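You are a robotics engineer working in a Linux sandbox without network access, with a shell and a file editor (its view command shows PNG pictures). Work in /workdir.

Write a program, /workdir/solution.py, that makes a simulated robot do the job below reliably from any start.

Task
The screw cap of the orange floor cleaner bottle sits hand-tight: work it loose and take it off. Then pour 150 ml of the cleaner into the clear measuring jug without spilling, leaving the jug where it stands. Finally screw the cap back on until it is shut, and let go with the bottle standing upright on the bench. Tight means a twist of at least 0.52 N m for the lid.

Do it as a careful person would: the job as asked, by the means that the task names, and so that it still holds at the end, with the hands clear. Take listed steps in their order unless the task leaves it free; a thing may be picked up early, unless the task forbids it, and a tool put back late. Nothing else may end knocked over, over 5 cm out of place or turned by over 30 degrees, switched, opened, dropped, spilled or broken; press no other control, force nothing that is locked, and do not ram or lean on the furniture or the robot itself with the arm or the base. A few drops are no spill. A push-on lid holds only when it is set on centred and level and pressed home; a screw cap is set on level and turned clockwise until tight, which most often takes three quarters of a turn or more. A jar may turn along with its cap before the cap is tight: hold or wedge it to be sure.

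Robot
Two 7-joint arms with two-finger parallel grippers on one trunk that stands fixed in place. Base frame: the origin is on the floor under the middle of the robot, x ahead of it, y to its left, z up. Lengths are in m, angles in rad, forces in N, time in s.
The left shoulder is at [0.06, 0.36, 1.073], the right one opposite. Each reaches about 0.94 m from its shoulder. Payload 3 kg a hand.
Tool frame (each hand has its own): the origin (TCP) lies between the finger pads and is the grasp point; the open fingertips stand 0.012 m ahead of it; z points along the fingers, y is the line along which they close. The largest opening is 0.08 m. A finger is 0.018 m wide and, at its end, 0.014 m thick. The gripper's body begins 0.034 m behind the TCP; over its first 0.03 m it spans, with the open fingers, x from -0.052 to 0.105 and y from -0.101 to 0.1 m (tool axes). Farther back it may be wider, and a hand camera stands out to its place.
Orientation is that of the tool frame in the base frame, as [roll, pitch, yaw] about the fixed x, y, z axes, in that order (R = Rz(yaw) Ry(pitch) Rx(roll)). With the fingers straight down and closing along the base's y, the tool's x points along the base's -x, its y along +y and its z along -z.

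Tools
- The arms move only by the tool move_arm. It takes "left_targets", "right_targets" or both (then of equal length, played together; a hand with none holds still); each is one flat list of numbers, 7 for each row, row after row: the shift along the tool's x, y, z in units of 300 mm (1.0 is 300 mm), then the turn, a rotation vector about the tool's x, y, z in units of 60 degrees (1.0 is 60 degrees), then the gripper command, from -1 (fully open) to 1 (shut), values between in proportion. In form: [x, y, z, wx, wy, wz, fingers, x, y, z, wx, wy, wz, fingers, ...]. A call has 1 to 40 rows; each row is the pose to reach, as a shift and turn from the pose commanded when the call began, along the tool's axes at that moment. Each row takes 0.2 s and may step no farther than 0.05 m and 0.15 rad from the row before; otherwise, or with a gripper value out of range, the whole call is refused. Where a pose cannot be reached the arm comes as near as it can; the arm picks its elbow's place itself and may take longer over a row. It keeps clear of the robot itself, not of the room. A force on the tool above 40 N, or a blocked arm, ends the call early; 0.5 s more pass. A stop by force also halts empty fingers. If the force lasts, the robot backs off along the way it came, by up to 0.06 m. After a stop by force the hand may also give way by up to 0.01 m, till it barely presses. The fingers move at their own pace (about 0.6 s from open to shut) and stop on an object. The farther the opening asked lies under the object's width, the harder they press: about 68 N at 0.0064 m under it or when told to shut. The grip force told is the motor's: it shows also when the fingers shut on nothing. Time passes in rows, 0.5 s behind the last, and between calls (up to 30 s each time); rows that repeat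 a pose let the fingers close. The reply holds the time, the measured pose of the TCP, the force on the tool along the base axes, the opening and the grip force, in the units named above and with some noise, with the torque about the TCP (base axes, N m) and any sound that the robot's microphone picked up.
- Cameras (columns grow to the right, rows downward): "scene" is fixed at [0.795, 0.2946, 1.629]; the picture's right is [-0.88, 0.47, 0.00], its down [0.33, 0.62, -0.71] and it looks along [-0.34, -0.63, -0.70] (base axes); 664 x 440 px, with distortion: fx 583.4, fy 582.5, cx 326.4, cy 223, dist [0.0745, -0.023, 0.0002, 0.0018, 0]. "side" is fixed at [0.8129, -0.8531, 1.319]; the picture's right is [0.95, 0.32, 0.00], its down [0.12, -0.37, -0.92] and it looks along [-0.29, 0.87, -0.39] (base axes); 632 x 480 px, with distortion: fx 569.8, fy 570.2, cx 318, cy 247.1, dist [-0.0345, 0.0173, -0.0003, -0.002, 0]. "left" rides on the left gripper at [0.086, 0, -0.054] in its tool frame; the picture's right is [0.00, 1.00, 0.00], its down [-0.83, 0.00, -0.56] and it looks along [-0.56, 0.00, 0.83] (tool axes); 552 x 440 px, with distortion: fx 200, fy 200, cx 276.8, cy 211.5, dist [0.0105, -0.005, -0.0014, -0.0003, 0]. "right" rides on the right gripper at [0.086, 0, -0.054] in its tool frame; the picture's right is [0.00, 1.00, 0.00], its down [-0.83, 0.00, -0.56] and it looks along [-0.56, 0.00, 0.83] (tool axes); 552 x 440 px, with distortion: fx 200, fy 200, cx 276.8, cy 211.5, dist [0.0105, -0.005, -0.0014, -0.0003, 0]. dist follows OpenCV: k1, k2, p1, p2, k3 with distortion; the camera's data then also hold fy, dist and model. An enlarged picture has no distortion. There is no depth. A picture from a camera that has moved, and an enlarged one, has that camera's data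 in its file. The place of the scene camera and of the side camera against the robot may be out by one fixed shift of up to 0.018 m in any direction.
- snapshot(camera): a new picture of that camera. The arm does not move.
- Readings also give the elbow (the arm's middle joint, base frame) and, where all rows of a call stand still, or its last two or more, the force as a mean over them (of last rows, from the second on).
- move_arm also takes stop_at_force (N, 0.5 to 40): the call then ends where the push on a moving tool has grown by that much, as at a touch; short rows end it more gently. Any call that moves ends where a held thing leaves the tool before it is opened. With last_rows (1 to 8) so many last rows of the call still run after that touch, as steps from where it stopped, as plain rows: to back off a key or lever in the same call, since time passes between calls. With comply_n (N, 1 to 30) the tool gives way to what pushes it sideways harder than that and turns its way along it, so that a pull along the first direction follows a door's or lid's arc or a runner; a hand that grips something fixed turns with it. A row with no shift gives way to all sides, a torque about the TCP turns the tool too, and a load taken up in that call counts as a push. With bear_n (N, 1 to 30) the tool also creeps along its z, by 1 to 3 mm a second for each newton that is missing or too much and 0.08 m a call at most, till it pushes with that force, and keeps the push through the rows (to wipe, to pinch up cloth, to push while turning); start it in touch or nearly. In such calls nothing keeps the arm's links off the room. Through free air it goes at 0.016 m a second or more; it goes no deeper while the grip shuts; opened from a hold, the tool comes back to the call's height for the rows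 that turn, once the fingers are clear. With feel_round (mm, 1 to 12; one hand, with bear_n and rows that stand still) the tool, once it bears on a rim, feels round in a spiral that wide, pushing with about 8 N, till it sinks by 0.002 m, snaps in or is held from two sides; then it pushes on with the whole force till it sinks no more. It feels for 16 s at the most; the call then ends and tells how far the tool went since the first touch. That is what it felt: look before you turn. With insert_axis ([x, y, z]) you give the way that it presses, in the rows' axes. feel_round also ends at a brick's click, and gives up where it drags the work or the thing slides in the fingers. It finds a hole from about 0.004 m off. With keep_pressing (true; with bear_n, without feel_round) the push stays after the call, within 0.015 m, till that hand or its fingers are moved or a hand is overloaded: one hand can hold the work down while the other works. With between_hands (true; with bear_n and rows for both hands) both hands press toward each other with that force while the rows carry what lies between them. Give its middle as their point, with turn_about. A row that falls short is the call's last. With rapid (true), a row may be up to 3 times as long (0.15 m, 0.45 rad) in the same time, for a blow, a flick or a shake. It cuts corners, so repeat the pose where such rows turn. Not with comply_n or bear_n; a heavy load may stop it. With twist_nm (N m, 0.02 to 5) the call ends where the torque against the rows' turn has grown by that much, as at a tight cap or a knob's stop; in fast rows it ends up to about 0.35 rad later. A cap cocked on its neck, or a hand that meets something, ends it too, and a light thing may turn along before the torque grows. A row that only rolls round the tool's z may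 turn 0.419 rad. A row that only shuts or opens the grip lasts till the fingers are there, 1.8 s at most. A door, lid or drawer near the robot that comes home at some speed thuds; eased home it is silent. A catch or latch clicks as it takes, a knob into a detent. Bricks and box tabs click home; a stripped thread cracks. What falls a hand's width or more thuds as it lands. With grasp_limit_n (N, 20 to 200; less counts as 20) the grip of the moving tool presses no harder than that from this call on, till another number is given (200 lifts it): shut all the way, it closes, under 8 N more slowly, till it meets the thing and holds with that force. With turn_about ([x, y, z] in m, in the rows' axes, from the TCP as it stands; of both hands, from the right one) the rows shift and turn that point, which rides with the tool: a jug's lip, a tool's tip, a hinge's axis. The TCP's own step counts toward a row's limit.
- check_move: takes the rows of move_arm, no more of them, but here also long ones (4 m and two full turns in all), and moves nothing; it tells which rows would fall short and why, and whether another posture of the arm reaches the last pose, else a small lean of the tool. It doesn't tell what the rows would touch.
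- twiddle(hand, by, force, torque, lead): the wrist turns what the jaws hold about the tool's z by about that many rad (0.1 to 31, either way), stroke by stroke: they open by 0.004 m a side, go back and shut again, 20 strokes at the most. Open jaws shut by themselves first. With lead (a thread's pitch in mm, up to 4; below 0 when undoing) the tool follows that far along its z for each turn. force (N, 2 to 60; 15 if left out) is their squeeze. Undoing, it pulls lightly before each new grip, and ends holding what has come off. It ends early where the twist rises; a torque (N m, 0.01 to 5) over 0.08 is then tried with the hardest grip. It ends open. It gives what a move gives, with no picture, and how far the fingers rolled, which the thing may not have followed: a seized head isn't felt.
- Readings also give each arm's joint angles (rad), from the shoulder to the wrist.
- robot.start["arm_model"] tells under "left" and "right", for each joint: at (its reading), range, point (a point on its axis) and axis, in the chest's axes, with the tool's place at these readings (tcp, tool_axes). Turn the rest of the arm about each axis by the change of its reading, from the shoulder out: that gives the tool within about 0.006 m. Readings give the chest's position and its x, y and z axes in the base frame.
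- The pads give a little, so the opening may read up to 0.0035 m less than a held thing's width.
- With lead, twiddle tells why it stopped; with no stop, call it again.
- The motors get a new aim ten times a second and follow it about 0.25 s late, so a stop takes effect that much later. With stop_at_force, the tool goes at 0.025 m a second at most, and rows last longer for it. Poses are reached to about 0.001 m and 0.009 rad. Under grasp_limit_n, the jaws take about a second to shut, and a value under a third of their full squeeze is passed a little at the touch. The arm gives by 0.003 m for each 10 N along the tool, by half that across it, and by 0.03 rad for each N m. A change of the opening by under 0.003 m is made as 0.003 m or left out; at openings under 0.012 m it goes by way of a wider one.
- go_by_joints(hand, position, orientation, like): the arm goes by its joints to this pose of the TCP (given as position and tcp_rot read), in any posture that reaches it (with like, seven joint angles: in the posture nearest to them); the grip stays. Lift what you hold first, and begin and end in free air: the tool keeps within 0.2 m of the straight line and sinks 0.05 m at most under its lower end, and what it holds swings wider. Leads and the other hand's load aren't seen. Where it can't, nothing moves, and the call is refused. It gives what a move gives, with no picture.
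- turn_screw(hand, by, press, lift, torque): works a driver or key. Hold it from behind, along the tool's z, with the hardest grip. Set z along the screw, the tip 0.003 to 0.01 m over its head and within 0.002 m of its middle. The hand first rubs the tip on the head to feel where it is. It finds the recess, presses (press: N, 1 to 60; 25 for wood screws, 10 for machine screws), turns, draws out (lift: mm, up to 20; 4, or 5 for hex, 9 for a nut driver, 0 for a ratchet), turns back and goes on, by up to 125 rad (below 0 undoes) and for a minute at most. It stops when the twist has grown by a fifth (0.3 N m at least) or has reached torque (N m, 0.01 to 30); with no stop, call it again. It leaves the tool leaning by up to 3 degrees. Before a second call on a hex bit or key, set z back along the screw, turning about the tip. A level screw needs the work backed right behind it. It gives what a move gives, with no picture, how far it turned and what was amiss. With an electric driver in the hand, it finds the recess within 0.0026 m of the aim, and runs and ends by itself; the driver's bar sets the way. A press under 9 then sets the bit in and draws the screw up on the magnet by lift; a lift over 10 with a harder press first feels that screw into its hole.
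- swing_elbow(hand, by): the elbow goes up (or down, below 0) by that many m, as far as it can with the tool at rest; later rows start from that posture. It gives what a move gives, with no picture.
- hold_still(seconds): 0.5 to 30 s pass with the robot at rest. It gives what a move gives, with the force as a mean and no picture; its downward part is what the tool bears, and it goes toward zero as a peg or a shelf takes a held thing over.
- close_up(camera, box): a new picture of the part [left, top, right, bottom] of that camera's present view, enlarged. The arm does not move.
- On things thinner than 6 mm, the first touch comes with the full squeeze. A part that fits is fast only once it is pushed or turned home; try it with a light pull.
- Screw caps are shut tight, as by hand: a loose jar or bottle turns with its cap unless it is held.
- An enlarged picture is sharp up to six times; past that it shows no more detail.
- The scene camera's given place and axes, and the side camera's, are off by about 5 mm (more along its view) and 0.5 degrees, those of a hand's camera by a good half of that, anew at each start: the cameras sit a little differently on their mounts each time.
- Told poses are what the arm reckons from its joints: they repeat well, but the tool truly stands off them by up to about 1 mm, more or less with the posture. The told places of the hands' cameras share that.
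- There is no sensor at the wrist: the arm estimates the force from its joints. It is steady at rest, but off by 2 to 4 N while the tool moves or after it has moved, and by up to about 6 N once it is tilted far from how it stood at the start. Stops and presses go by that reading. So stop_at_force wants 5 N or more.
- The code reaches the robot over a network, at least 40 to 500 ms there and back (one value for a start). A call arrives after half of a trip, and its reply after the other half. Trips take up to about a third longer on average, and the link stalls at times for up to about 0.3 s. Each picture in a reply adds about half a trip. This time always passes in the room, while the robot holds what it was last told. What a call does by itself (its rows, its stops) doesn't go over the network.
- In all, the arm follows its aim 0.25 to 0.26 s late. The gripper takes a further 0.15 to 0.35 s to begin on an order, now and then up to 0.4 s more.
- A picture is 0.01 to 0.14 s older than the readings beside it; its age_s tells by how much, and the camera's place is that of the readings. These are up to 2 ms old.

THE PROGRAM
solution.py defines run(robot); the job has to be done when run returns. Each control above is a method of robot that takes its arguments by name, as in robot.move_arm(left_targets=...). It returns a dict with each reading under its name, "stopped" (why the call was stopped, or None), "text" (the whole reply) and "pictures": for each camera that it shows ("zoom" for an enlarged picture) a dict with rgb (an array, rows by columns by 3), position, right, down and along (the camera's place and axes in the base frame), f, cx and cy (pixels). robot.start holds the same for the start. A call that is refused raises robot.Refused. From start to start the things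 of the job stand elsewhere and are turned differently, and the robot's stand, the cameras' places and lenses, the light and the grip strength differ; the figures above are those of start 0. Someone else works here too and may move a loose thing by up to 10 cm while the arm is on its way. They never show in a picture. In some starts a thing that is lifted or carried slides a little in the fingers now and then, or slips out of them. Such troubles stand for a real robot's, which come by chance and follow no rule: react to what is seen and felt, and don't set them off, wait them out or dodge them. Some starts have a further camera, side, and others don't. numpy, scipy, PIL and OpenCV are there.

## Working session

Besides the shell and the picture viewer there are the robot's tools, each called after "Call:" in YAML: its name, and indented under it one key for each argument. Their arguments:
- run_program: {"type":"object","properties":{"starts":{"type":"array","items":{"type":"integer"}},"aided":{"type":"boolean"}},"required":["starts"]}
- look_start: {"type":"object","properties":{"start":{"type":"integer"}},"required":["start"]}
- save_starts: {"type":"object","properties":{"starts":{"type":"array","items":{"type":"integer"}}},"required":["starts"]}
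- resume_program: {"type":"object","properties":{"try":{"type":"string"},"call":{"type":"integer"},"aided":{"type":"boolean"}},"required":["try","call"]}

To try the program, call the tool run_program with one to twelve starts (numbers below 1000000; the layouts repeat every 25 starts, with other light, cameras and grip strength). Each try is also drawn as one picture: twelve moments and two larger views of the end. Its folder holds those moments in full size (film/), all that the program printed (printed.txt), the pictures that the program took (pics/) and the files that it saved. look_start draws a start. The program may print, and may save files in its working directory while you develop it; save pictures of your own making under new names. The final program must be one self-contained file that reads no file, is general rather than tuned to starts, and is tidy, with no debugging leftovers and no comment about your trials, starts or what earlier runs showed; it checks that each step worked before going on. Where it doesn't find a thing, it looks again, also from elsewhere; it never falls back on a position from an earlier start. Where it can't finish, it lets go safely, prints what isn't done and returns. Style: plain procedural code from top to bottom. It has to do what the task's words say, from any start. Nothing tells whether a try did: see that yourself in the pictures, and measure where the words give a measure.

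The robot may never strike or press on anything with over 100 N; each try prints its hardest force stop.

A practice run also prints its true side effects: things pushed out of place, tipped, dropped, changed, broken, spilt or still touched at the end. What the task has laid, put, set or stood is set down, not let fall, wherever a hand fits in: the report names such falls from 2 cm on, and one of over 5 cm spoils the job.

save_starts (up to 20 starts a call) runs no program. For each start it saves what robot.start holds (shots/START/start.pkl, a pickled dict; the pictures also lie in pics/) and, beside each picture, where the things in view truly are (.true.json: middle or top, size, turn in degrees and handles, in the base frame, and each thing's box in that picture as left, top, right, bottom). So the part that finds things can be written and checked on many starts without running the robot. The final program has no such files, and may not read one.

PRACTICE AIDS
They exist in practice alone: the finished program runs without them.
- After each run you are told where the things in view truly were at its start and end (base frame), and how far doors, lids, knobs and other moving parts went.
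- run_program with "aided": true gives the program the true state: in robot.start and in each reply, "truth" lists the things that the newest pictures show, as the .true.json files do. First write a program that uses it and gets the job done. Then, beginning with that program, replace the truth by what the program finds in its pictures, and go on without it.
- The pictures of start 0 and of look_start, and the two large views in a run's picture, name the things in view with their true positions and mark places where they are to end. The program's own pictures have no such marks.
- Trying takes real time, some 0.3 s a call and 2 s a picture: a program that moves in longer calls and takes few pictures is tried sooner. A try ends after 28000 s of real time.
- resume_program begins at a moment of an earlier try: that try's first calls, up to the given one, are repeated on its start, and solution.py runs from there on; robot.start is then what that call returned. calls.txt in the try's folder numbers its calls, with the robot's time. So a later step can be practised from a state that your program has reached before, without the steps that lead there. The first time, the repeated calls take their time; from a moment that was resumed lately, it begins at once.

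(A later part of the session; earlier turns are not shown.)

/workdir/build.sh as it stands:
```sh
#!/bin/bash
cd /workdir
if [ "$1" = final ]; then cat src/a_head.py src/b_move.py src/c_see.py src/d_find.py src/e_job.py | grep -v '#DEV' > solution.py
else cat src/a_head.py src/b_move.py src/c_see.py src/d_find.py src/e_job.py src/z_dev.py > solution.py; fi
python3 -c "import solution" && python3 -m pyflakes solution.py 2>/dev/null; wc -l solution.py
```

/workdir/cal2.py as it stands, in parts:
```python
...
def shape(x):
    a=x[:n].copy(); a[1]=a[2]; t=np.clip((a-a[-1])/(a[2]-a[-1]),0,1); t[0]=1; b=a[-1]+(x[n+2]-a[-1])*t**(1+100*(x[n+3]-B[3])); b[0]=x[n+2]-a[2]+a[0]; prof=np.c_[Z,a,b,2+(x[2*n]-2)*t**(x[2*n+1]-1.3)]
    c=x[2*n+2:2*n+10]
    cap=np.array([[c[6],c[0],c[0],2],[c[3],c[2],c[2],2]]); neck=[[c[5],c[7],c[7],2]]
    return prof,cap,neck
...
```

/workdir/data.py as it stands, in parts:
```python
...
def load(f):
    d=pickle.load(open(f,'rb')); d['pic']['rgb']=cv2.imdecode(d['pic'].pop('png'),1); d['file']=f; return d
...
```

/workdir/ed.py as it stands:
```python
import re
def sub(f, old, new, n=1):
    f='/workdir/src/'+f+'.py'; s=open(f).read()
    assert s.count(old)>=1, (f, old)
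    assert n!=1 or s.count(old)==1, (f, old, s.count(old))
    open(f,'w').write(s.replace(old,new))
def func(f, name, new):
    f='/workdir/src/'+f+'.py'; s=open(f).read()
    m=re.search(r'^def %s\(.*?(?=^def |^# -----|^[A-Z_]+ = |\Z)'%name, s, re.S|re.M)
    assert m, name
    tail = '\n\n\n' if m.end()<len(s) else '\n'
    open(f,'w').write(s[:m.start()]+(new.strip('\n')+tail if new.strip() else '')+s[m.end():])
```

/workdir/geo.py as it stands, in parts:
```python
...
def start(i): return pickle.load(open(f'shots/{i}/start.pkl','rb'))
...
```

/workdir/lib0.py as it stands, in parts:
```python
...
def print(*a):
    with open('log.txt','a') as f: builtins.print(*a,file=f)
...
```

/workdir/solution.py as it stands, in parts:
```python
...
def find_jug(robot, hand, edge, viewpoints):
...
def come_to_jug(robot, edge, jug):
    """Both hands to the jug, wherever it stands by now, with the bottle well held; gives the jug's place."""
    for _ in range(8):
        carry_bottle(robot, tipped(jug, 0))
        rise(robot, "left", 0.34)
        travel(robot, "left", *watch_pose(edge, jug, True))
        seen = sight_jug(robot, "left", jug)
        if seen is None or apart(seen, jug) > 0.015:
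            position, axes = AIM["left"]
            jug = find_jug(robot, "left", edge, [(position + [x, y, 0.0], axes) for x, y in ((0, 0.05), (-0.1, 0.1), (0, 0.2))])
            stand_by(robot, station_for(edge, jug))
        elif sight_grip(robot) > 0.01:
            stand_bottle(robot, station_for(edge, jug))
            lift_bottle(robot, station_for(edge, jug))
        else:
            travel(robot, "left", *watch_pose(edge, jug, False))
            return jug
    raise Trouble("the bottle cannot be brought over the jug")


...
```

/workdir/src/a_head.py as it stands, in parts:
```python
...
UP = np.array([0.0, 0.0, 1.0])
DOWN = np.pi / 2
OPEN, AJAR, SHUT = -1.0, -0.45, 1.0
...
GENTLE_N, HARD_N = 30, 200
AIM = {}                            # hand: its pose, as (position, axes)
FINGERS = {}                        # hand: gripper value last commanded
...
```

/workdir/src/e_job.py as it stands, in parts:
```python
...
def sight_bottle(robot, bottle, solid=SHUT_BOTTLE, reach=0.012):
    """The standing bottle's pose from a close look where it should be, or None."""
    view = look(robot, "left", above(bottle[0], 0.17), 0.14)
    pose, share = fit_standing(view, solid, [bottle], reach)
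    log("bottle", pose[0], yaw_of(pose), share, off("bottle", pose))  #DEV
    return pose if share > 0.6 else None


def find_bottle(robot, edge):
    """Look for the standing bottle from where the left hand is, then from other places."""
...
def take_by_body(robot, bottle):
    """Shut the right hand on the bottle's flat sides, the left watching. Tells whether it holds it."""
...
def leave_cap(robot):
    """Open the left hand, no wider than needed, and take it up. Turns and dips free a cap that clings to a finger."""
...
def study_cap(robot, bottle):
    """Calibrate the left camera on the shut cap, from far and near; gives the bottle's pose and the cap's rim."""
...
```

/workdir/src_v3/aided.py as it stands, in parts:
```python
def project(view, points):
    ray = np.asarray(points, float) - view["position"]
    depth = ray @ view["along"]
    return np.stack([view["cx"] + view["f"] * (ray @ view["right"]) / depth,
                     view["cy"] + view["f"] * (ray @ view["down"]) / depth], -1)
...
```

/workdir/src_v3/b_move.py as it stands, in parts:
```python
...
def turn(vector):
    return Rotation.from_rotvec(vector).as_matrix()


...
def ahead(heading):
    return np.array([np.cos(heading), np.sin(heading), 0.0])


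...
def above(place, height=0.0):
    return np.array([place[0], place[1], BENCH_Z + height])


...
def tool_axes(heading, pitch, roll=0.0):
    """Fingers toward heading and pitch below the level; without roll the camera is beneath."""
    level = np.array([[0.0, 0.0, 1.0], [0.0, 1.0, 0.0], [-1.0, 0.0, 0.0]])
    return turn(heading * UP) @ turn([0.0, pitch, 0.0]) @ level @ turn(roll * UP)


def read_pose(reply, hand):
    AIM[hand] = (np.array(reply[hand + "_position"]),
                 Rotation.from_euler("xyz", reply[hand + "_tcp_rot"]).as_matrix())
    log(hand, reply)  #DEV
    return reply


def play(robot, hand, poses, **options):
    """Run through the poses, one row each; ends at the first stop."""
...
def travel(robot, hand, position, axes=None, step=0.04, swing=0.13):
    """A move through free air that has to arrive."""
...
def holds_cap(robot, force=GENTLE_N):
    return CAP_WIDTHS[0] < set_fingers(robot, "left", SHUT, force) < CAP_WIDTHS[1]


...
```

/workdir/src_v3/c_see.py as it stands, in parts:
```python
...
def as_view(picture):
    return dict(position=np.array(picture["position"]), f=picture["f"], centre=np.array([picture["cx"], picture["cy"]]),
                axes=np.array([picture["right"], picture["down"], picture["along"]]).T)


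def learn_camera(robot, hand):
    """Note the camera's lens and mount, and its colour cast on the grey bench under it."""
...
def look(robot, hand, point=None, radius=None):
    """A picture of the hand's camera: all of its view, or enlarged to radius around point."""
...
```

```bash
cd /workdir; cat > /tmp/e.py <<'E'
from ed import *
sub('e_job','''            jug = find_jug(robot, "left", edge, [(position + [x, y, 0.0], axes) for x, y in ((0, 0.05), (-0.1, 0.1), (0, 0.2))])''','''            shifts = ([0.0, 0.05, 0.0], [-0.1, 0.1, 0.0], [0.0, 0.2, 0.0])
            jug = find_jug(robot, "left", edge, [(position + shift, axes) for shift in shifts])''')
E
PYTHONPATH=. python3 /tmp/e.py; ./build.sh final; python3 lint.py; cp -r src src_v4; cp solution.py final_v4.txt
```

```text
1233 solution.py
undefined set()
' jug))\n    print("Not done: " + ", ".join(undone) + "." if undone else "Done.")\n'
```

Call:
run_program:
  starts: [1200,1201,1202,1203,1204,1205,1206,1207,1208,1209,1210,1211]

```text
start 1200: the program ran to its end; ended at 513 s after 303 calls; force stops 0; side effects: none; picture: runs/052_start1200/film.png
truly, at the start (base frame, m): floor cleaner bottle middle [0.676, -0.081, 0.884], turned 177.0 degrees; measuring jug middle [0.711, -0.26, 0.832], turned 107.0 degrees; lid middle [0.676, -0.081, 0.999], turned 177.0 degrees
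truly, at the end (base frame, m): floor cleaner bottle middle [0.699, 0.1, 0.884], turned -180.0 degrees; measuring jug middle [0.711, -0.26, 0.832], turned 107.0 degrees; lid middle [0.699, 0.1, 1.0], turned -129.0 degrees; returned shampoo flip lid middle [0.915, 0.335, 0.945], turned to -0.0 degrees (shut 0.0, open 150.0); hand scanner middle [0.99, 0.09, 0.844], turned 90.0 degrees; returned shampoo bottle middle [0.915, 0.335, 0.85], turned -90.0 degrees
truly, parts that move: returned shampoo flip lid turns from 0 (shut) to 150 (open) degrees: -0 at the start, -0 to -0 on the way, -0 at the end; print key slides from 0 (shut) to 2 (open) mm: -0 at the start, -0 to -0 on the way, -0 at the end; printer lid turns from 0 (shut) to 105 (open) degrees: -0 at the start, -0 to -0 on the way, -0 at the end; scanner trigger slides from 0 (shut) to 5 (open) mm: -0 at the start, -0 to -0 on the way, -0 at the end; blue shampoo flip lid turns from 0 (shut) to 150 (open) degrees: -0 at the start, -0 to -0 on the way, -0 at the end; printer power key slides from 0 (shut) to 2 (open) mm: -0 at the start, -0 to -0 on the way, -0 at the end
The jug holds 148 ml.
Done.

start 1201: the program ran to its end; ended at 551 s after 328 calls; force stops 1, the hardest at 40 N; side effects: none; picture: runs/052_start1201/film.png
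truly, at the start (base frame, m): floor cleaner bottle middle [0.789, 0.212, 0.884], turned 7.0 degrees; measuring jug middle [0.659, -0.28, 0.832], turned -105.0 degrees; lid middle [0.789, 0.212, 0.999], turned 7.0 degrees; returned shampoo flip lid middle [0.865, 0.385, 0.945], turned to -0.0 degrees (shut 0.0, open 150.0); returned shampoo bottle middle [0.865, 0.385, 0.85], turned -90.0 degrees
truly, at the end (base frame, m): floor cleaner bottle middle [0.652, 0.101, 0.884], turned -1.0 degrees; measuring jug middle [0.659, -0.28, 0.832], turned -105.0 degrees; lid middle [0.652, 0.101, 1.0], turned 8.0 degrees; hand scanner middle [0.94, 0.14, 0.844], turned 90.0 degrees; returned shampoo flip lid middle [0.865, 0.385, 0.945], turned to -0.0 degrees (shut 0.0, open 150.0); scanner trigger middle [0.942, 0.14, 0.866], slid to -0.0 (shut 0.0, open 0.005)
truly, parts that move: returned shampoo flip lid turns from 0 (shut) to 150 (open) degrees: -0 at the start, -0 to -0 on the way, -0 at the end; blue shampoo flip lid turns from 0 (shut) to 150 (open) degrees: -0 at the start, -0 to -0 on the way, -0 at the end; scanner trigger slides from 0 (shut) to 5 (open) mm: -0 at the start, -0 to -0 on the way, -0 at the end; print key slides from 0 (shut) to 2 (open) mm: -0 at the start, -0 to -0 on the way, -0 at the end; printer power key slides from 0 (shut) to 2 (open) mm: -0 at the start, -0 to -0 on the way, -0 at the end; check scale tare button slides from 0 (shut) to 2 (open) mm: -0 at the start, -0 to -0 on the way, -0 at the end; printer lid turns from 0 (shut) to 105 (open) degrees: -0 at the start, -0 to -0 on the way, -0 at the end; pink shampoo flip lid turns from 0 (shut) to 150 (open) degrees: -0 at the start, -0 to -0 on the way, -0 at the end
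The jug holds 149 ml.
Done.

start 1202: the program ran to its end; ended at 473 s after 335 calls; force stops 0; side effects: none; picture: runs/052_start1202/film.png
truly, at the start (base frame, m): floor cleaner bottle middle [0.891, -0.023, 0.884], turned 134.0 degrees; measuring jug middle [0.745, -0.229, 0.832], turned 166.0 degrees; lid middle [0.891, -0.023, 0.999], turned 134.0 degrees; returned shampoo flip lid middle [0.965, 0.385, 0.945], turned to -0.0 degrees (shut 0.0, open 150.0)
truly, at the end (base frame, m): floor cleaner bottle middle [0.737, 0.1, 0.884], turned 180.0 degrees; measuring jug middle [0.745, -0.229, 0.832], turned 166.0 degrees; lid middle [0.737, 0.1, 1.0], turned 90.0 degrees; returned shampoo flip lid middle [0.965, 0.385, 0.945], turned to -0.0 degrees (shut 0.0, open 150.0); hand scanner middle [1.04, 0.14, 0.844], turned 90.0 degrees
truly, parts that move: returned shampoo flip lid turns from 0 (shut) to 150 (open) degrees: -0 at the start, -0 to -0 on the way, -0 at the end; pink shampoo flip lid turns from 0 (shut) to 150 (open) degrees: -0 at the start, -0 to -0 on the way, -0 at the end; blue shampoo flip lid turns from 0 (shut) to 150 (open) degrees: -0 at the start, -0 to -0 on the way, -0 at the end; check scale tare button slides from 0 (shut) to 2 (open) mm: -0 at the start, -0 to -0 on the way, -0 at the end; pink shampoo flip lid turns from 0 (shut) to 150 (open) degrees: -0 at the start, -0 to -0 on the way, -0 at the end; print key slides from 0 (shut) to 2 (open) mm: -0 at the start, -0 to -0 on the way, -0 at the end; pink shampoo flip lid turns from 0 (shut) to 150 (open) degrees: -0 at the start, -0 to -0 on the way, -0 at the end; printer lid turns from 0 (shut) to 105 (open) degrees: -0 at the start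, -0 to -0 on the way, -0 at the end
The jug holds 147 ml.
Done.

start 1203: the program ran to its end; ended at 597 s after 312 calls; force stops 0; side effects: none; picture: runs/052_start1203/film.png
truly, at the start (base frame, m): floor cleaner bottle middle [0.74, 0.146, 0.884], turned -13.0 degrees; measuring jug middle [0.78, -0.276, 0.832], turned 177.0 degrees; lid middle [0.74, 0.146, 0.999], turned -13.0 degrees
truly, at the end (base frame, m): floor cleaner bottle middle [0.694, 0.1, 0.884], turned 0.0 degrees; measuring jug middle [0.78, -0.276, 0.832], turned 177.0 degrees; lid middle [0.694, 0.1, 1.0], turned -88.0 degrees; hand scanner middle [0.99, 0.19, 0.844], turned 90.0 degrees
truly, parts that move: returned shampoo flip lid turns from 0 (shut) to 150 (open) degrees: -0 at the start, -0 to -0 on the way, -0 at the end; printer lid turns from 0 (shut) to 105 (open) degrees: -0 at the start, -0 to -0 on the way, -0 at the end; blue shampoo flip lid turns from 0 (shut) to 150 (open) degrees: -0 at the start, -0 to -0 on the way, -0 at the end; pink shampoo flip lid turns from 0 (shut) to 150 (open) degrees: -0 at the start, -0 to -0 on the way, -0 at the end; blue shampoo flip lid turns from 0 (shut) to 150 (open) degrees: -0 at the start, -0 to -0 on the way, -0 at the end; blue shampoo flip lid turns from 0 (shut) to 150 (open) degrees: 0 at the start, 0 to 0 on the way, 0 at the end; print key slides from 0 (shut) to 2 (open) mm: -0 at the start, -0 to -0 on the way, -0 at the end
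The jug holds 150 ml.
Done.

start 1204: the program ran to its end; ended at 451 s after 298 calls; force stops 0; side effects: none; picture: runs/052_start1204/film.png
truly, at the start (base frame, m): floor cleaner bottle middle [0.823, 0.145, 0.884], turned 25.0 degrees; measuring jug middle [0.798, -0.183, 0.832], turned -66.0 degrees; lid middle [0.823, 0.145, 0.999], turned 25.0 degrees
truly, at the end (base frame, m): floor cleaner bottle middle [0.687, 0.128, 0.884], turned 0.0 degrees; measuring jug middle [0.798, -0.183, 0.832], turned -66.0 degrees; lid middle [0.687, 0.128, 1.0], turned -90.0 degrees; returned shampoo flip lid middle [0.915, 0.385, 0.945], turned to -0.0 degrees (shut 0.0, open 150.0); hand scanner middle [0.99, 0.14, 0.844], turned 90.0 degrees; returned shampoo bottle middle [0.915, 0.385, 0.85], turned -90.0 degrees
truly, parts that move: returned shampoo flip lid turns from 0 (shut) to 150 (open) degrees: -0 at the start, -0 to -0 on the way, -0 at the end; print key slides from 0 (shut) to 2 (open) mm: -0 at the start, -0 to -0 on the way, -0 at the end; pink shampoo flip lid turns from 0 (shut) to 150 (open) degrees: -0 at the start, -0 to -0 on the way, -0 at the end; pink shampoo flip lid turns from 0 (shut) to 150 (open) degrees: -0 at the start, -0 to -0 on the way, -0 at the end; pink shampoo flip lid turns from 0 (shut) to 150 (open) degrees: 0 at the start, 0 to 0 on the way, 0 at the end; printer power key slides from 0 (shut) to 2 (open) mm: -0 at the start, -0 to -0 on the way, -0 at the end; printer lid turns from 0 (shut) to 105 (open) degrees: -0 at the start, -0 to -0 on the way, -0 at the end; scanner trigger slides from 0 (shut) to 5 (open) mm: -0 at the start, -0 to -0 on the way, -0 at the end
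The jug holds 148 ml.
Done.

start 1205: the program ran to its end; ended at 512 s after 330 calls; force stops 0; side effects: none; picture: runs/052_start1205/film.png
truly, at the start (base frame, m): floor cleaner bottle middle [0.724, -0.037, 0.884], turned 110.0 degrees; measuring jug middle [0.835, -0.226, 0.832], turned -5.0 degrees; lid middle [0.724, -0.037, 0.999], turned 110.0 degrees; returned shampoo flip lid middle [0.965, 0.385, 0.945], turned to -0.0 degrees (shut 0.0, open 150.0)
truly, at the end (base frame, m): floor cleaner bottle middle [0.734, 0.1, 0.884], turned 179.0 degrees; measuring jug middle [0.835, -0.226, 0.832], turned -5.0 degrees; lid middle [0.734, 0.1, 0.999], turned 91.0 degrees; returned shampoo flip lid middle [0.965, 0.385, 0.945], turned to -0.0 degrees (shut 0.0, open 150.0); hand scanner middle [1.04, 0.14, 0.844], turned 90.0 degrees; scanner trigger middle [1.042, 0.14, 0.866], slid to -0.0 (shut 0.0, open 0.005)
truly, parts that move: returned shampoo flip lid turns from 0 (shut) to 150 (open) degrees: -0 at the start, -0 to -0 on the way, -0 at the end; scanner trigger slides from 0 (shut) to 5 (open) mm: -0 at the start, -0 to -0 on the way, -0 at the end; printer lid turns from 0 (shut) to 105 (open) degrees: -0 at the start, -0 to -0 on the way, -0 at the end; blue shampoo flip lid turns from 0 (shut) to 150 (open) degrees: -0 at the start, -0 to -0 on the way, -0 at the end; pink shampoo flip lid turns from 0 (shut) to 150 (open) degrees: -0 at the start, -0 to -0 on the way, -0 at the end; print key slides from 0 (shut) to 2 (open) mm: -0 at the start, -0 to -0 on the way, -0 at the end
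The jug holds 147 ml.
Done.

start 1206: the program ran to its end; ended at 569 s after 315 calls; force stops 0; side effects: none; picture: runs/052_start1206/film.png
truly, at the start (base frame, m): floor cleaner bottle middle [0.668, 0.162, 0.884], turned -67.0 degrees; measuring jug middle [0.776, -0.172, 0.832], turned -107.0 degrees; lid middle [0.668, 0.162, 0.999], turned -67.0 degrees
truly, at the end (base frame, m): floor cleaner bottle middle [0.694, 0.145, 0.884], turned -1.0 degrees; measuring jug middle [0.776, -0.172, 0.832], turned -107.0 degrees; lid middle [0.694, 0.145, 1.0], turned -110.0 degrees; returned shampoo flip lid middle [0.915, 0.385, 0.945], turned to -0.0 degrees (shut 0.0, open 150.0); hand scanner middle [0.99, 0.14, 0.844], turned 90.0 degrees; scanner trigger middle [0.992, 0.14, 0.866], slid to -0.0 (shut 0.0, open 0.005); returned shampoo bottle middle [0.915, 0.385, 0.85], turned -90.0 degrees
truly, parts that move: returned shampoo flip lid turns from 0 (shut) to 150 (open) degrees: -0 at the start, -0 to -0 on the way, -0 at the end; scanner trigger slides from 0 (shut) to 5 (open) mm: -0 at the start, -0 to -0 on the way, -0 at the end; print key slides from 0 (shut) to 2 (open) mm: -0 at the start, -0 to -0 on the way, -0 at the end; printer lid turns from 0 (shut) to 105 (open) degrees: -0 at the start, -0 to -0 on the way, -0 at the end; blue shampoo flip lid turns from 0 (shut) to 150 (open) degrees: -0 at the start, -0 to -0 on the way, -0 at the end; pink shampoo flip lid turns from 0 (shut) to 150 (open) degrees: -0 at the start, -0 to -0 on the way, -0 at the end; printer power key slides from 0 (shut) to 2 (open) mm: -0 at the start, -0 to -0 on the way, -0 at the end
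The jug holds 149 ml.
Done.

start 1207: the program ran to its end; ended at 528 s after 313 calls; force stops 0; side effects: none; picture: runs/052_start1207/film.png
truly, at the start (base frame, m): floor cleaner bottle middle [0.806, 0.156, 0.884], turned -170.0 degrees; measuring jug middle [0.743, -0.092, 0.832], turned -143.0 degrees; lid middle [0.806, 0.156, 0.999], turned -170.0 degrees
truly, at the end (base frame, m): floor cleaner bottle middle [0.695, 0.217, 0.884], turned -178.0 degrees; measuring jug middle [0.743, -0.092, 0.832], turned -143.0 degrees; lid middle [0.695, 0.217, 1.0], turned 95.0 degrees; returned shampoo flip lid middle [0.915, 0.385, 0.945], turned to -0.0 degrees (shut 0.0, open 150.0); returned shampoo bottle middle [0.915, 0.385, 0.85], turned -90.0 degrees; hand scanner middle [0.99, 0.14, 0.844], turned 90.0 degrees
truly, parts that move: returned shampoo flip lid turns from 0 (shut) to 150 (open) degrees: -0 at the start, -0 to -0 on the way, -0 at the end; print key slides from 0 (shut) to 2 (open) mm: -0 at the start, -0 to -0 on the way, -0 at the end; pink shampoo flip lid turns from 0 (shut) to 150 (open) degrees: -0 at the start, -0 to -0 on the way, -0 at the end; printer power key slides from 0 (shut) to 2 (open) mm: -0 at the start, -0 to -0 on the way, -0 at the end; printer lid turns from 0 (shut) to 105 (open) degrees: -0 at the start, -0 to -0 on the way, -0 at the end; scanner trigger slides from 0 (shut) to 5 (open) mm: -0 at the start, -0 to -0 on the way, -0 at the end; blue shampoo flip lid turns from 0 (shut) to 150 (open) degrees: -0 at the start, -0 to -0 on the way, -0 at the end
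The jug holds 151 ml.
Done.

start 1208: the program ran to its end; ended at 537 s after 305 calls; force stops 0; side effects: none; picture: runs/052_start1208/film.png
truly, at the start (base frame, m): floor cleaner bottle middle [0.655, 0.32, 0.884], turned -121.0 degrees; measuring jug middle [0.634, -0.225, 0.832], turned -172.0 degrees; lid middle [0.655, 0.32, 0.999], turned -121.0 degrees
truly, at the end (base frame, m): floor cleaner bottle middle [0.653, 0.1, 0.884], turned 179.0 degrees; measuring jug middle [0.634, -0.225, 0.832], turned -172.0 degrees; lid middle [0.653, 0.1, 1.0], turned -126.0 degrees; hand scanner middle [0.94, 0.19, 0.844], turned 90.0 degrees; scanner trigger middle [0.942, 0.19, 0.866], slid to -0.0 (shut 0.0, open 0.005)
truly, parts that move: blue shampoo flip lid turns from 0 (shut) to 150 (open) degrees: -0 at the start, -0 to -0 on the way, -0 at the end; returned shampoo flip lid turns from 0 (shut) to 150 (open) degrees: -0 at the start, -0 to -0 on the way, -0 at the end; scanner trigger slides from 0 (shut) to 5 (open) mm: -0 at the start, -0 to -0 on the way, -0 at the end; print key slides from 0 (shut) to 2 (open) mm: -0 at the start, -0 to -0 on the way, -0 at the end; printer power key slides from 0 (shut) to 2 (open) mm: -0 at the start, -0 to -0 on the way, -0 at the end; printer lid turns from 0 (shut) to 105 (open) degrees: -0 at the start, -0 to -0 on the way, -0 at the end
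The jug holds 148 ml.
Done.

start 1209: the program ran to its end; ended at 525 s after 311 calls; force stops 0; side effects: none; picture: runs/052_start1209/film.png
truly, at the start (base frame, m): floor cleaner bottle middle [0.863, -0.004, 0.884], turned -169.0 degrees; measuring jug middle [0.777, -0.367, 0.832], turned -85.0 degrees; lid middle [0.863, -0.004, 0.999], turned -169.0 degrees; returned shampoo flip lid middle [0.915, 0.335, 0.945], turned to -0.0 degrees (shut 0.0, open 150.0); returned shampoo bottle middle [0.915, 0.335, 0.85], turned -90.0 degrees
truly, at the end (base frame, m): floor cleaner bottle middle [0.688, 0.099, 0.884], turned 178.0 degrees; measuring jug middle [0.777, -0.367, 0.832], turned -85.0 degrees; lid middle [0.688, 0.099, 1.0], turned 88.0 degrees; returned shampoo flip lid middle [0.915, 0.335, 0.945], turned to -0.0 degrees (shut 0.0, open 150.0); hand scanner middle [0.99, 0.09, 0.844], turned 90.0 degrees; returned shampoo bottle middle [0.915, 0.335, 0.85], turned -90.0 degrees
truly, parts that move: returned shampoo flip lid turns from 0 (shut) to 150 (open) degrees: -0 at the start, -0 to -0 on the way, -0 at the end; pink shampoo flip lid turns from 0 (shut) to 150 (open) degrees: -0 at the start, -0 to -0 on the way, -0 at the end; pink shampoo flip lid turns from 0 (shut) to 150 (open) degrees: -0 at the start, -0 to -0 on the way, -0 at the end; check scale tare button slides from 0 (shut) to 2 (open) mm: -0 at the start, -0 to -0 on the way, -0 at the end; pink shampoo flip lid turns from 0 (shut) to 150 (open) degrees: 0 at the start, 0 to 0 on the way, 0 at the end; pink shampoo flip lid turns from 0 (shut) to 150 (open) degrees: -0 at the start, -0 to -0 on the way, -0 at the end; blue shampoo flip lid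 turns from 0 (shut) to 150 (open) degrees: 0 at the start, 0 to 0 on the way, -0 at the end; print key slides from 0 (shut) to 2 (open) mm: -0 at the start, -0 to -0 on the way, -0 at the end
The jug holds 149 ml.
Done.

start 1210: the program ran to its end; ended at 539 s after 304 calls; force stops 0; side effects: none; picture: runs/052_start1210/film.png
truly, at the start (base frame, m): floor cleaner bottle middle [0.697, 0.105, 0.884], turned -105.0 degrees; measuring jug middle [0.763, -0.276, 0.832], turned 123.0 degrees; lid middle [0.697, 0.105, 0.999], turned -105.0 degrees
truly, at the end (base frame, m): floor cleaner bottle middle [0.693, 0.1, 0.884], turned -179.0 degrees; measuring jug middle [0.763, -0.276, 0.832], turned 123.0 degrees; lid middle [0.693, 0.1, 1.0], turned 89.0 degrees; returned shampoo flip lid middle [0.915, 0.385, 0.945], turned to -0.0 degrees (shut 0.0, open 150.0); hand scanner middle [0.99, 0.14, 0.844], turned 90.0 degrees; scanner trigger middle [0.992, 0.14, 0.866], slid to -0.0 (shut 0.0, open 0.005)
truly, parts that move: returned shampoo flip lid turns from 0 (shut) to 150 (open) degrees: -0 at the start, -0 to -0 on the way, -0 at the end; scanner trigger slides from 0 (shut) to 5 (open) mm: -0 at the start, -0 to -0 on the way, -0 at the end; print key slides from 0 (shut) to 2 (open) mm: -0 at the start, -0 to -0 on the way, -0 at the end; printer lid turns from 0 (shut) to 105 (open) degrees: -0 at the start, -0 to -0 on the way, -0 at the end; blue shampoo flip lid turns from 0 (shut) to 150 (open) degrees: -0 at the start, -0 to -0 on the way, -0 at the end; pink shampoo flip lid turns from 0 (shut) to 150 (open) degrees: -0 at the start, -0 to -0 on the way, -0 at the end; pink shampoo flip lid turns from 0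 (shut) to 150 (open) degrees: -0 at the start, -0 to -0 on the way, -0 at the end; pink shampoo flip lid turns from 0 (shut) to 150 (open) degrees: 0 at the start, 0 to 0 on the way, 0 at the end
The jug holds 148 ml.
Done.

start 1211: the program ran to its end; ended at 491 s after 310 calls; force stops 0; side effects: none; picture: runs/052_start1211/film.png
truly, at the start (base frame, m): floor cleaner bottle middle [0.641, 0.308, 0.884], turned -115.0 degrees; measuring jug middle [0.764, -0.008, 0.832], turned -60.0 degrees; lid middle [0.641, 0.308, 0.999], turned -115.0 degrees
truly, at the end (base frame, m): floor cleaner bottle middle [0.64, 0.231, 0.884], turned 179.0 degrees; measuring jug middle [0.764, -0.008, 0.832], turned -60.0 degrees; lid middle [0.64, 0.231, 1.0], turned 95.0 degrees; returned shampoo flip lid middle [0.865, 0.385, 0.945], turned to -0.0 degrees (shut 0.0, open 150.0); returned shampoo bottle middle [0.865, 0.385, 0.85], turned -90.0 degrees; hand scanner middle [0.94, 0.14, 0.844], turned 90.0 degrees
truly, parts that move: returned shampoo flip lid turns from 0 (shut) to 150 (open) degrees: -0 at the start, -0 to -0 on the way, -0 at the end; blue shampoo flip lid turns from 0 (shut) to 150 (open) degrees: -0 at the start, -0 to -0 on the way, -0 at the end; print key slides from 0 (shut) to 2 (open) mm: -0 at the start, -0 to -0 on the way, -0 at the end; printer power key slides from 0 (shut) to 2 (open) mm: -0 at the start, -0 to -0 on the way, -0 at the end; printer lid turns from 0 (shut) to 105 (open) degrees: -0 at the start, -0 to -0 on the way, -0 at the end; scanner trigger slides from 0 (shut) to 5 (open) mm: -0 at the start, -0 to -0 on the way, -0 at the end
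The jug holds 149 ml.
Done.
```

```bash
cd /workdir; ls runs/052_start1201 runs/052_start1201/film; python3 - <<'E'
import cv2,glob,numpy as np
ims=[]
for d in sorted(glob.glob('runs/052_*')):
    im=cv2.imread(d+'/film.png')[600:1000,18:622]
    im=cv2.resize(im,(480,318),interpolation=cv2.INTER_AREA); cv2.putText(im,d[-4:],(5,22),0,0.8,(255,255,255),2); ims.append(im)
cv2.imwrite('v/a.png',np.vstack([np.hstack(ims[i:i+3]) for i in range(0,12,3)]))
E
cat runs/052_start1201/printed.txt; grep -v "move_arm\|close_up" runs/052_start1201/calls.txt | grep -v hold_still
```

```text
runs/052_start1201:
calls.txt
film
film.png
pics
printed.txt
solution.py

runs/052_start1201/film:
00_0s.png
01_24s.png
02_50s.png
03_76s.png
04_105s.png
05_155s.png
06_185s.png
07_231s.png
08_286s.png
09_355s.png
10_446s.png
11_551s.png
The jug holds 149 ml.
Done.
2 2.1 s snapshot
4 4.4 s snapshot
12 12.1 s go_by_joints
56 91.2 s twiddle
72 145.6 s twiddle
311 516.9 s twiddle
```

View /workdir/v/a.png

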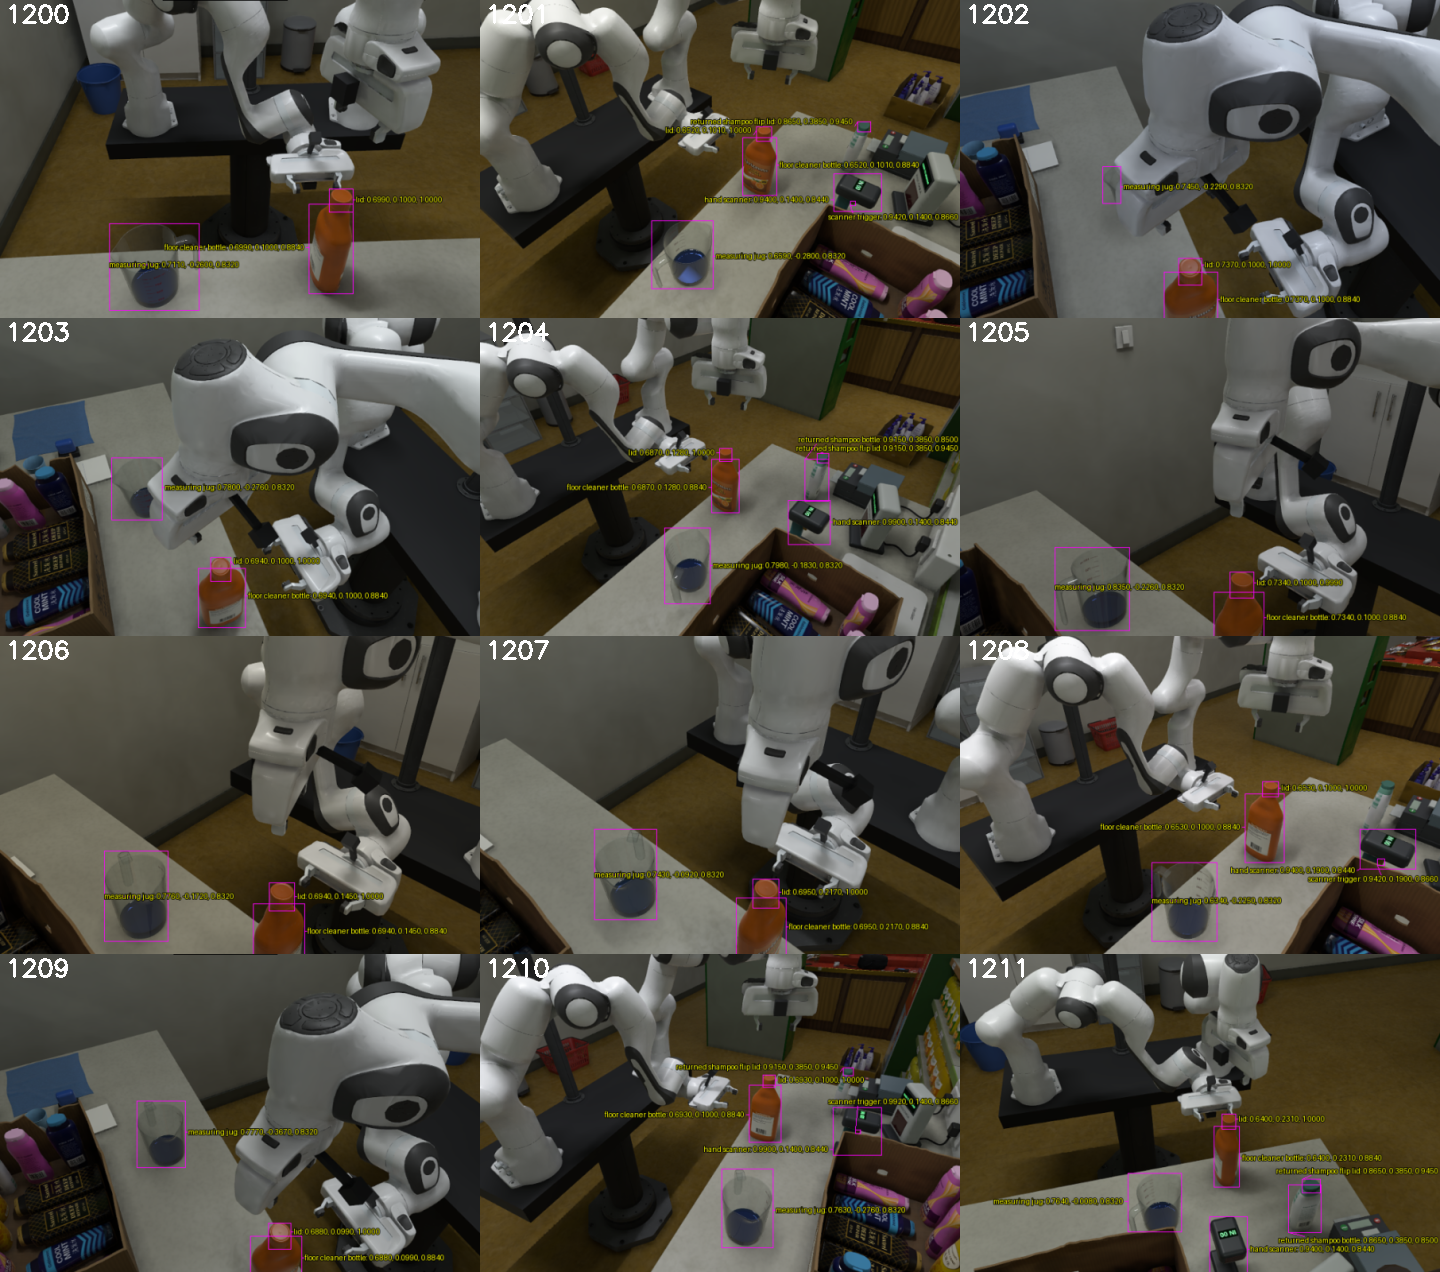

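View /workdir/runs/052_start1201/film.png

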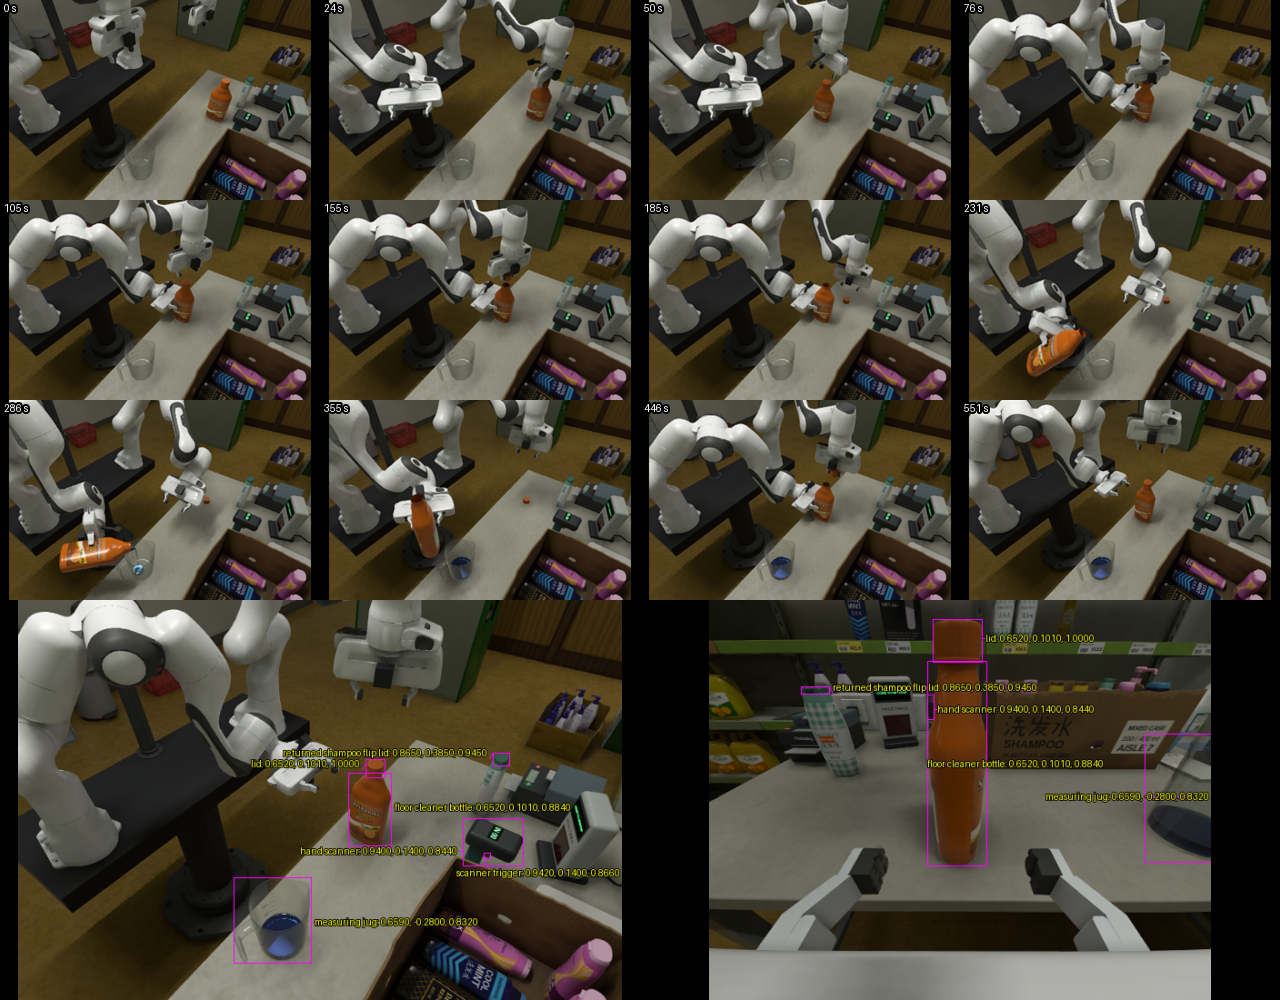

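```bash
cd /workdir; sed -n 50,60p runs/052_start1201/calls.txt; tail -2 runs/052_start1201/calls.txt; tail -1 runs/052_start1208/calls.txt;  cat > solution.py <<'E'
def run(robot):
    print(robot.start["text"][:1500])
E
```

```text
50 76.3 s move_arm
51 76.6 s close_up
52 78.0 s move_arm
53 80.7 s move_arm
54 82.2 s move_arm
55 85.8 s move_arm
56 91.2 s twiddle
57 92.3 s move_arm
58 94.7 s move_arm
59 97.4 s move_arm
60 99.5 s move_arm
327 549.3 s close_up
328 551.1 s move_arm
305 537.0 s move_arm
```

Call:
resume_program:
  try: "052_start1201"
  call: 56
  aided: true

```text
start 1201: the program ran to its end; ended at 91 s after 0 calls; force stops 1, the hardest at 40 N; side effects: floor cleaner is still touched; picture: runs/053_start1201/film.png
truly, at the start (base frame, m): floor cleaner bottle middle [0.789, 0.212, 0.884], turned 7.0 degrees; measuring jug middle [0.659, -0.28, 0.832], turned -105.0 degrees; lid middle [0.789, 0.212, 0.999], turned 7.0 degrees; returned shampoo flip lid middle [0.865, 0.385, 0.945], turned to -0.0 degrees (shut 0.0, open 150.0); returned shampoo bottle middle [0.865, 0.385, 0.85], turned -90.0 degrees
truly, at the end (base frame, m): floor cleaner bottle middle [0.648, 0.096, 0.884], turned 1.0 degrees; measuring jug middle [0.659, -0.28, 0.832], turned -105.0 degrees; lid middle [0.648, 0.096, 1.001], turned 101.0 degrees; hand scanner middle [0.94, 0.14, 0.844], turned 90.0 degrees; scanner trigger middle [0.942, 0.14, 0.866], slid to -0.0 (shut 0.0, open 0.005); returned shampoo flip lid middle [0.865, 0.385, 0.945], turned to -0.0 degrees (shut 0.0, open 150.0); returned shampoo bottle middle [0.865, 0.385, 0.85], turned -90.0 degrees; shampoo bottle middle [1.003, -0.03, 0.784], turned -90.0 degrees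; shampoo bottle middle [1.011, -0.111, 0.784], turned -87.0 degrees
truly, parts that move: returned shampoo flip lid turns from 0 (shut) to 150 (open) degrees: -0 at the start, -0 to -0 on the way, -0 at the end; blue shampoo flip lid turns from 0 (shut) to 150 (open) degrees: -0 at the start, -0 to -0 on the way, -0 at the end; scanner trigger slides from 0 (shut) to 5 (open) mm: -0 at the start, -0 to -0 on the way, -0 at the end; print key slides from 0 (shut) to 2 (open) mm: -0 at the start, -0 to -0 on the way, -0 at the end; printer power key slides from 0 (shut) to 2 (open) mm: -0 at the start, -0 to -0 on the way, -0 at the end; check scale tare button slides from 0 (shut) to 2 (open) mm: -0 at the start, -0 to -0 on the way, -0 at the end; printer lid turns from 0 (shut) to 105 (open) degrees: -0 at the start, -0 to -0 on the way, -0 at the end
t: 91.2
left_position: [0.6476, 0.096, 1.0049]
left_tcp_rot: [-3.138, 0.007, -1.995]
left_contact_force: [0.5, -2.8, -0.2]
left_mean force: [-1.82, -0.54, 0.18]
left_wrist_torque: [0.01, 0.16, 0.02]
left_width: 0.0549
left_grasp_force: 0.1
left_joint angles: [0.447, 0.347, -0.026, 1.773, 0.002, 1.018, 1.567]
left_elbow: [0.2279, 0.2821, 1.3421]
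right_position: [0.6254, 0.0961, 0.8607]
right_tcp_rot: [1.506, -1.567, 1.653]
right_contact_force: [3.7, 0.8, 1.2]
right_mean force: [3.94, 2.96, 2.49]
right_wrist_torque: [-0.12, 0.14, -0.43]
right_width: 0.0582
right_grasp_force: 66.6
right_joint angles: [0.628, 0.827, 0.258, 1.822, -2.344, 1.342, -0.497]
right_elbow: [0.2798, -0.174, 1.2279]
chest position: [-0.0001, -0.0001, 1.0729]
chest axes: [[1.0, 0.0, 0.0], [0.0, 1.0, 0.0], [0.0, 0.0, 1.0]]
stops so far: 1, the hardest at 40 N
stopped: the force on the tool passed its limit at 40 N (the readings are from after the stop); the commanded pose is now the measured one
fingers rolled: -1.047
strokes: 1
```

```bash
cd /workdir; ./build.sh; cat >> solution.py <<'E'

def run(robot):
    from PIL import Image
    for hand in ("left", "right"):
        read_pose(robot.start, hand); FINGERS[hand] = OPEN
    travel(robot, "left", [0.6, 0.22, 1.2], tool_axes(0.0, 1.4)); learn_camera(robot, "left")
    T = {t["name"]: t for t in robot.snapshot(camera="scene")["truth"] + robot.snapshot(camera="left")["truth"]}
    edge = round((T["floor cleaner bottle"]["centre"][0] - 0.09) / 0.05) * 0.05
    j = T["measuring jug"]; jug = above(np.array(j["centre"]) - 0.0165 * ahead(np.radians(j["yaw"])))
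    bottle = find_bottle(robot, edge)
    travel(robot, "left", above(bottle[0], 0.31), tool_axes(1.2, DOWN))
    bottle = sight_bottle(robot, bottle)
    print("body", take_by_body(robot, bottle))
    bottle, rim = study_cap(robot, bottle)
    holds_cap(robot, HARD_N)
    t0 = robot.hold_still(seconds=1)
    p, R = AIM["left"]
    out = []
    for k in range(1, 16):
        r = play(robot, "left", [(p, R @ turn(-0.02 * k * UP))] * 2)
        out.append((round(r["left_wrist_torque"][2] - t0["left_wrist_torque"][2], 2), round(r["right_wrist_torque"][2] - t0["right_wrist_torque"][2], 2)))
    print("undo twist", out)
    leave_cap(robot)
    for n, (d, z, pitch) in enumerate(((0.13, 0.2, 0.9), (0.12, 0.12, 0.55))):
        if n == 0: travel(robot, "left", above(jug + [0, d + 0.03, 0], 0.34), tool_axes(-1.57, 0.9))
        else: break
        travel(robot, "left", above(jug + [0, d, 0], z), tool_axes(-1.57, pitch))
        look(robot, "left", above(jug, 0.04), 0.08)
    for cam in ("scene", "side"):
        try:
            r = robot.snapshot(camera=cam); pic = r["pictures"][cam]; v = as_view(pic)
            u = project(v, above(jug, 0.04)); h = v["f"] * 0.075 / np.linalg.norm(jug - v["position"])
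            z = robot.close_up(camera=cam, box=[int(u[0] - 1.4 * h), int(u[1] - h), int(u[0] + 1.4 * h), int(u[1] + h)])
            Image.fromarray(z["pictures"]["zoom"]["rgb"]).save("jug_%s.png" % cam)
        except Exception as e: print(cam, e)
E
```

```text
1298 solution.py
```

Call:
resume_program:
  try: "052_start1208"
  call: 305
  aided: true

```text
start 1208: the program ran to its end; ended at 614 s after 52 calls; force stops 0; side effects: floor cleaner is still touched; picture: runs/054_start1208/film.png
truly, at the start (base frame, m): floor cleaner bottle middle [0.655, 0.32, 0.884], turned -121.0 degrees; measuring jug middle [0.634, -0.225, 0.832], turned -172.0 degrees; lid middle [0.655, 0.32, 0.999], turned -121.0 degrees
truly, at the end (base frame, m): floor cleaner bottle middle [0.653, 0.1, 0.884], turned 179.0 degrees; measuring jug middle [0.634, -0.225, 0.832], turned -172.0 degrees; lid middle [0.653, 0.1, 1.0], turned -113.0 degrees; hand scanner middle [0.94, 0.19, 0.844], turned 90.0 degrees; scanner trigger middle [0.942, 0.19, 0.866], slid to -0.0 (shut 0.0, open 0.005); shampoo bottle middle [1.003, 0.02, 0.784], turned -90.0 degrees; blue shampoo flip lid middle [0.96, -0.323, 0.95], turned to -0.0 degrees (shut 0.0, open 150.0); shampoo bottle middle [1.01, -0.15, 0.788], turned -91.0 degrees; shampoo bottle middle [0.96, -0.322, 0.855], turned 5.0 degrees; shampoo bottle middle [1.011, -0.061, 0.784], turned -87.0 degrees; returned shampoo bottle middle [0.865, 0.435, 0.85], turned -90.0 degrees; returned shampoo flip lid middle [0.865, 0.435, 0.945], turned to -0.0 degrees (shut 0.0, open 150.0); shampoo bottle middle [1.01, -0.236, 0.788], turned -90.0 degrees; shampoo carton middle [1.05, -0.152, 0.854], turned -90.0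 degrees
truly, parts that move: blue shampoo flip lid turns from 0 (shut) to 150 (open) degrees: -0 at the start, -0 to -0 on the way, -0 at the end; returned shampoo flip lid turns from 0 (shut) to 150 (open) degrees: -0 at the start, -0 to -0 on the way, -0 at the end; scanner trigger slides from 0 (shut) to 5 (open) mm: -0 at the start, -0 to -0 on the way, -0 at the end; print key slides from 0 (shut) to 2 (open) mm: -0 at the start, -0 to -0 on the way, -0 at the end; printer power key slides from 0 (shut) to 2 (open) mm: -0 at the start, -0 to -0 on the way, -0 at the end; printer lid turns from 0 (shut) to 105 (open) degrees: -0 at the start, -0 to -0 on the way, -0 at the end
body True
undo twist [(-0.22, 0.27), (-0.67, 0.68), (-0.9, 0.89), (-0.98, 0.9), (-1.0, 0.88), (-0.98, 0.93), (-0.84, 0.88), (-0.81, 0.82), (-0.75, 0.79), (-0.63, 0.74), (-0.6, 0.73), (-0.58, 0.69), (-0.61, 0.7), (-0.61, 0.66), (-0.48, 0.62)]
```

```bash
cd /workdir; ls runs/054_start1208; python3 - <<'E'
import cv2,glob,numpy as np,data
fs=sorted(glob.glob('runs/054_start1208/p*.pkl'))
d=data.load(fs[-1]); ims=[d['pic']['rgb'][::-1,::-1,::-1]]+[cv2.imread(f) for f in sorted(glob.glob('runs/054_start1208/jug_*.png'))]
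ims=[cv2.resize(np.clip(i.astype(float)*1.5,0,255).astype(np.uint8),(int(i.shape[1]*560/i.shape[0]),560),interpolation=cv2.INTER_CUBIC) for i in ims]
cv2.imwrite('v/a.png',np.hstack(ims))
E
```

```text
calls.txt
film
film.png
jug_scene.png
jug_side.png
log.txt
p001_find_bottle.pkl
p002_find_bottle.pkl
p003_sight_bottle.pkl
p004_sight_bottle.pkl
p005_sight_bottle.pkl
p006_look_from_both_sides.pkl
p007_look_from_both_sides.pkl
p008_study_cap.pkl
p009_run.pkl
pics
printed.txt
solution.py
```

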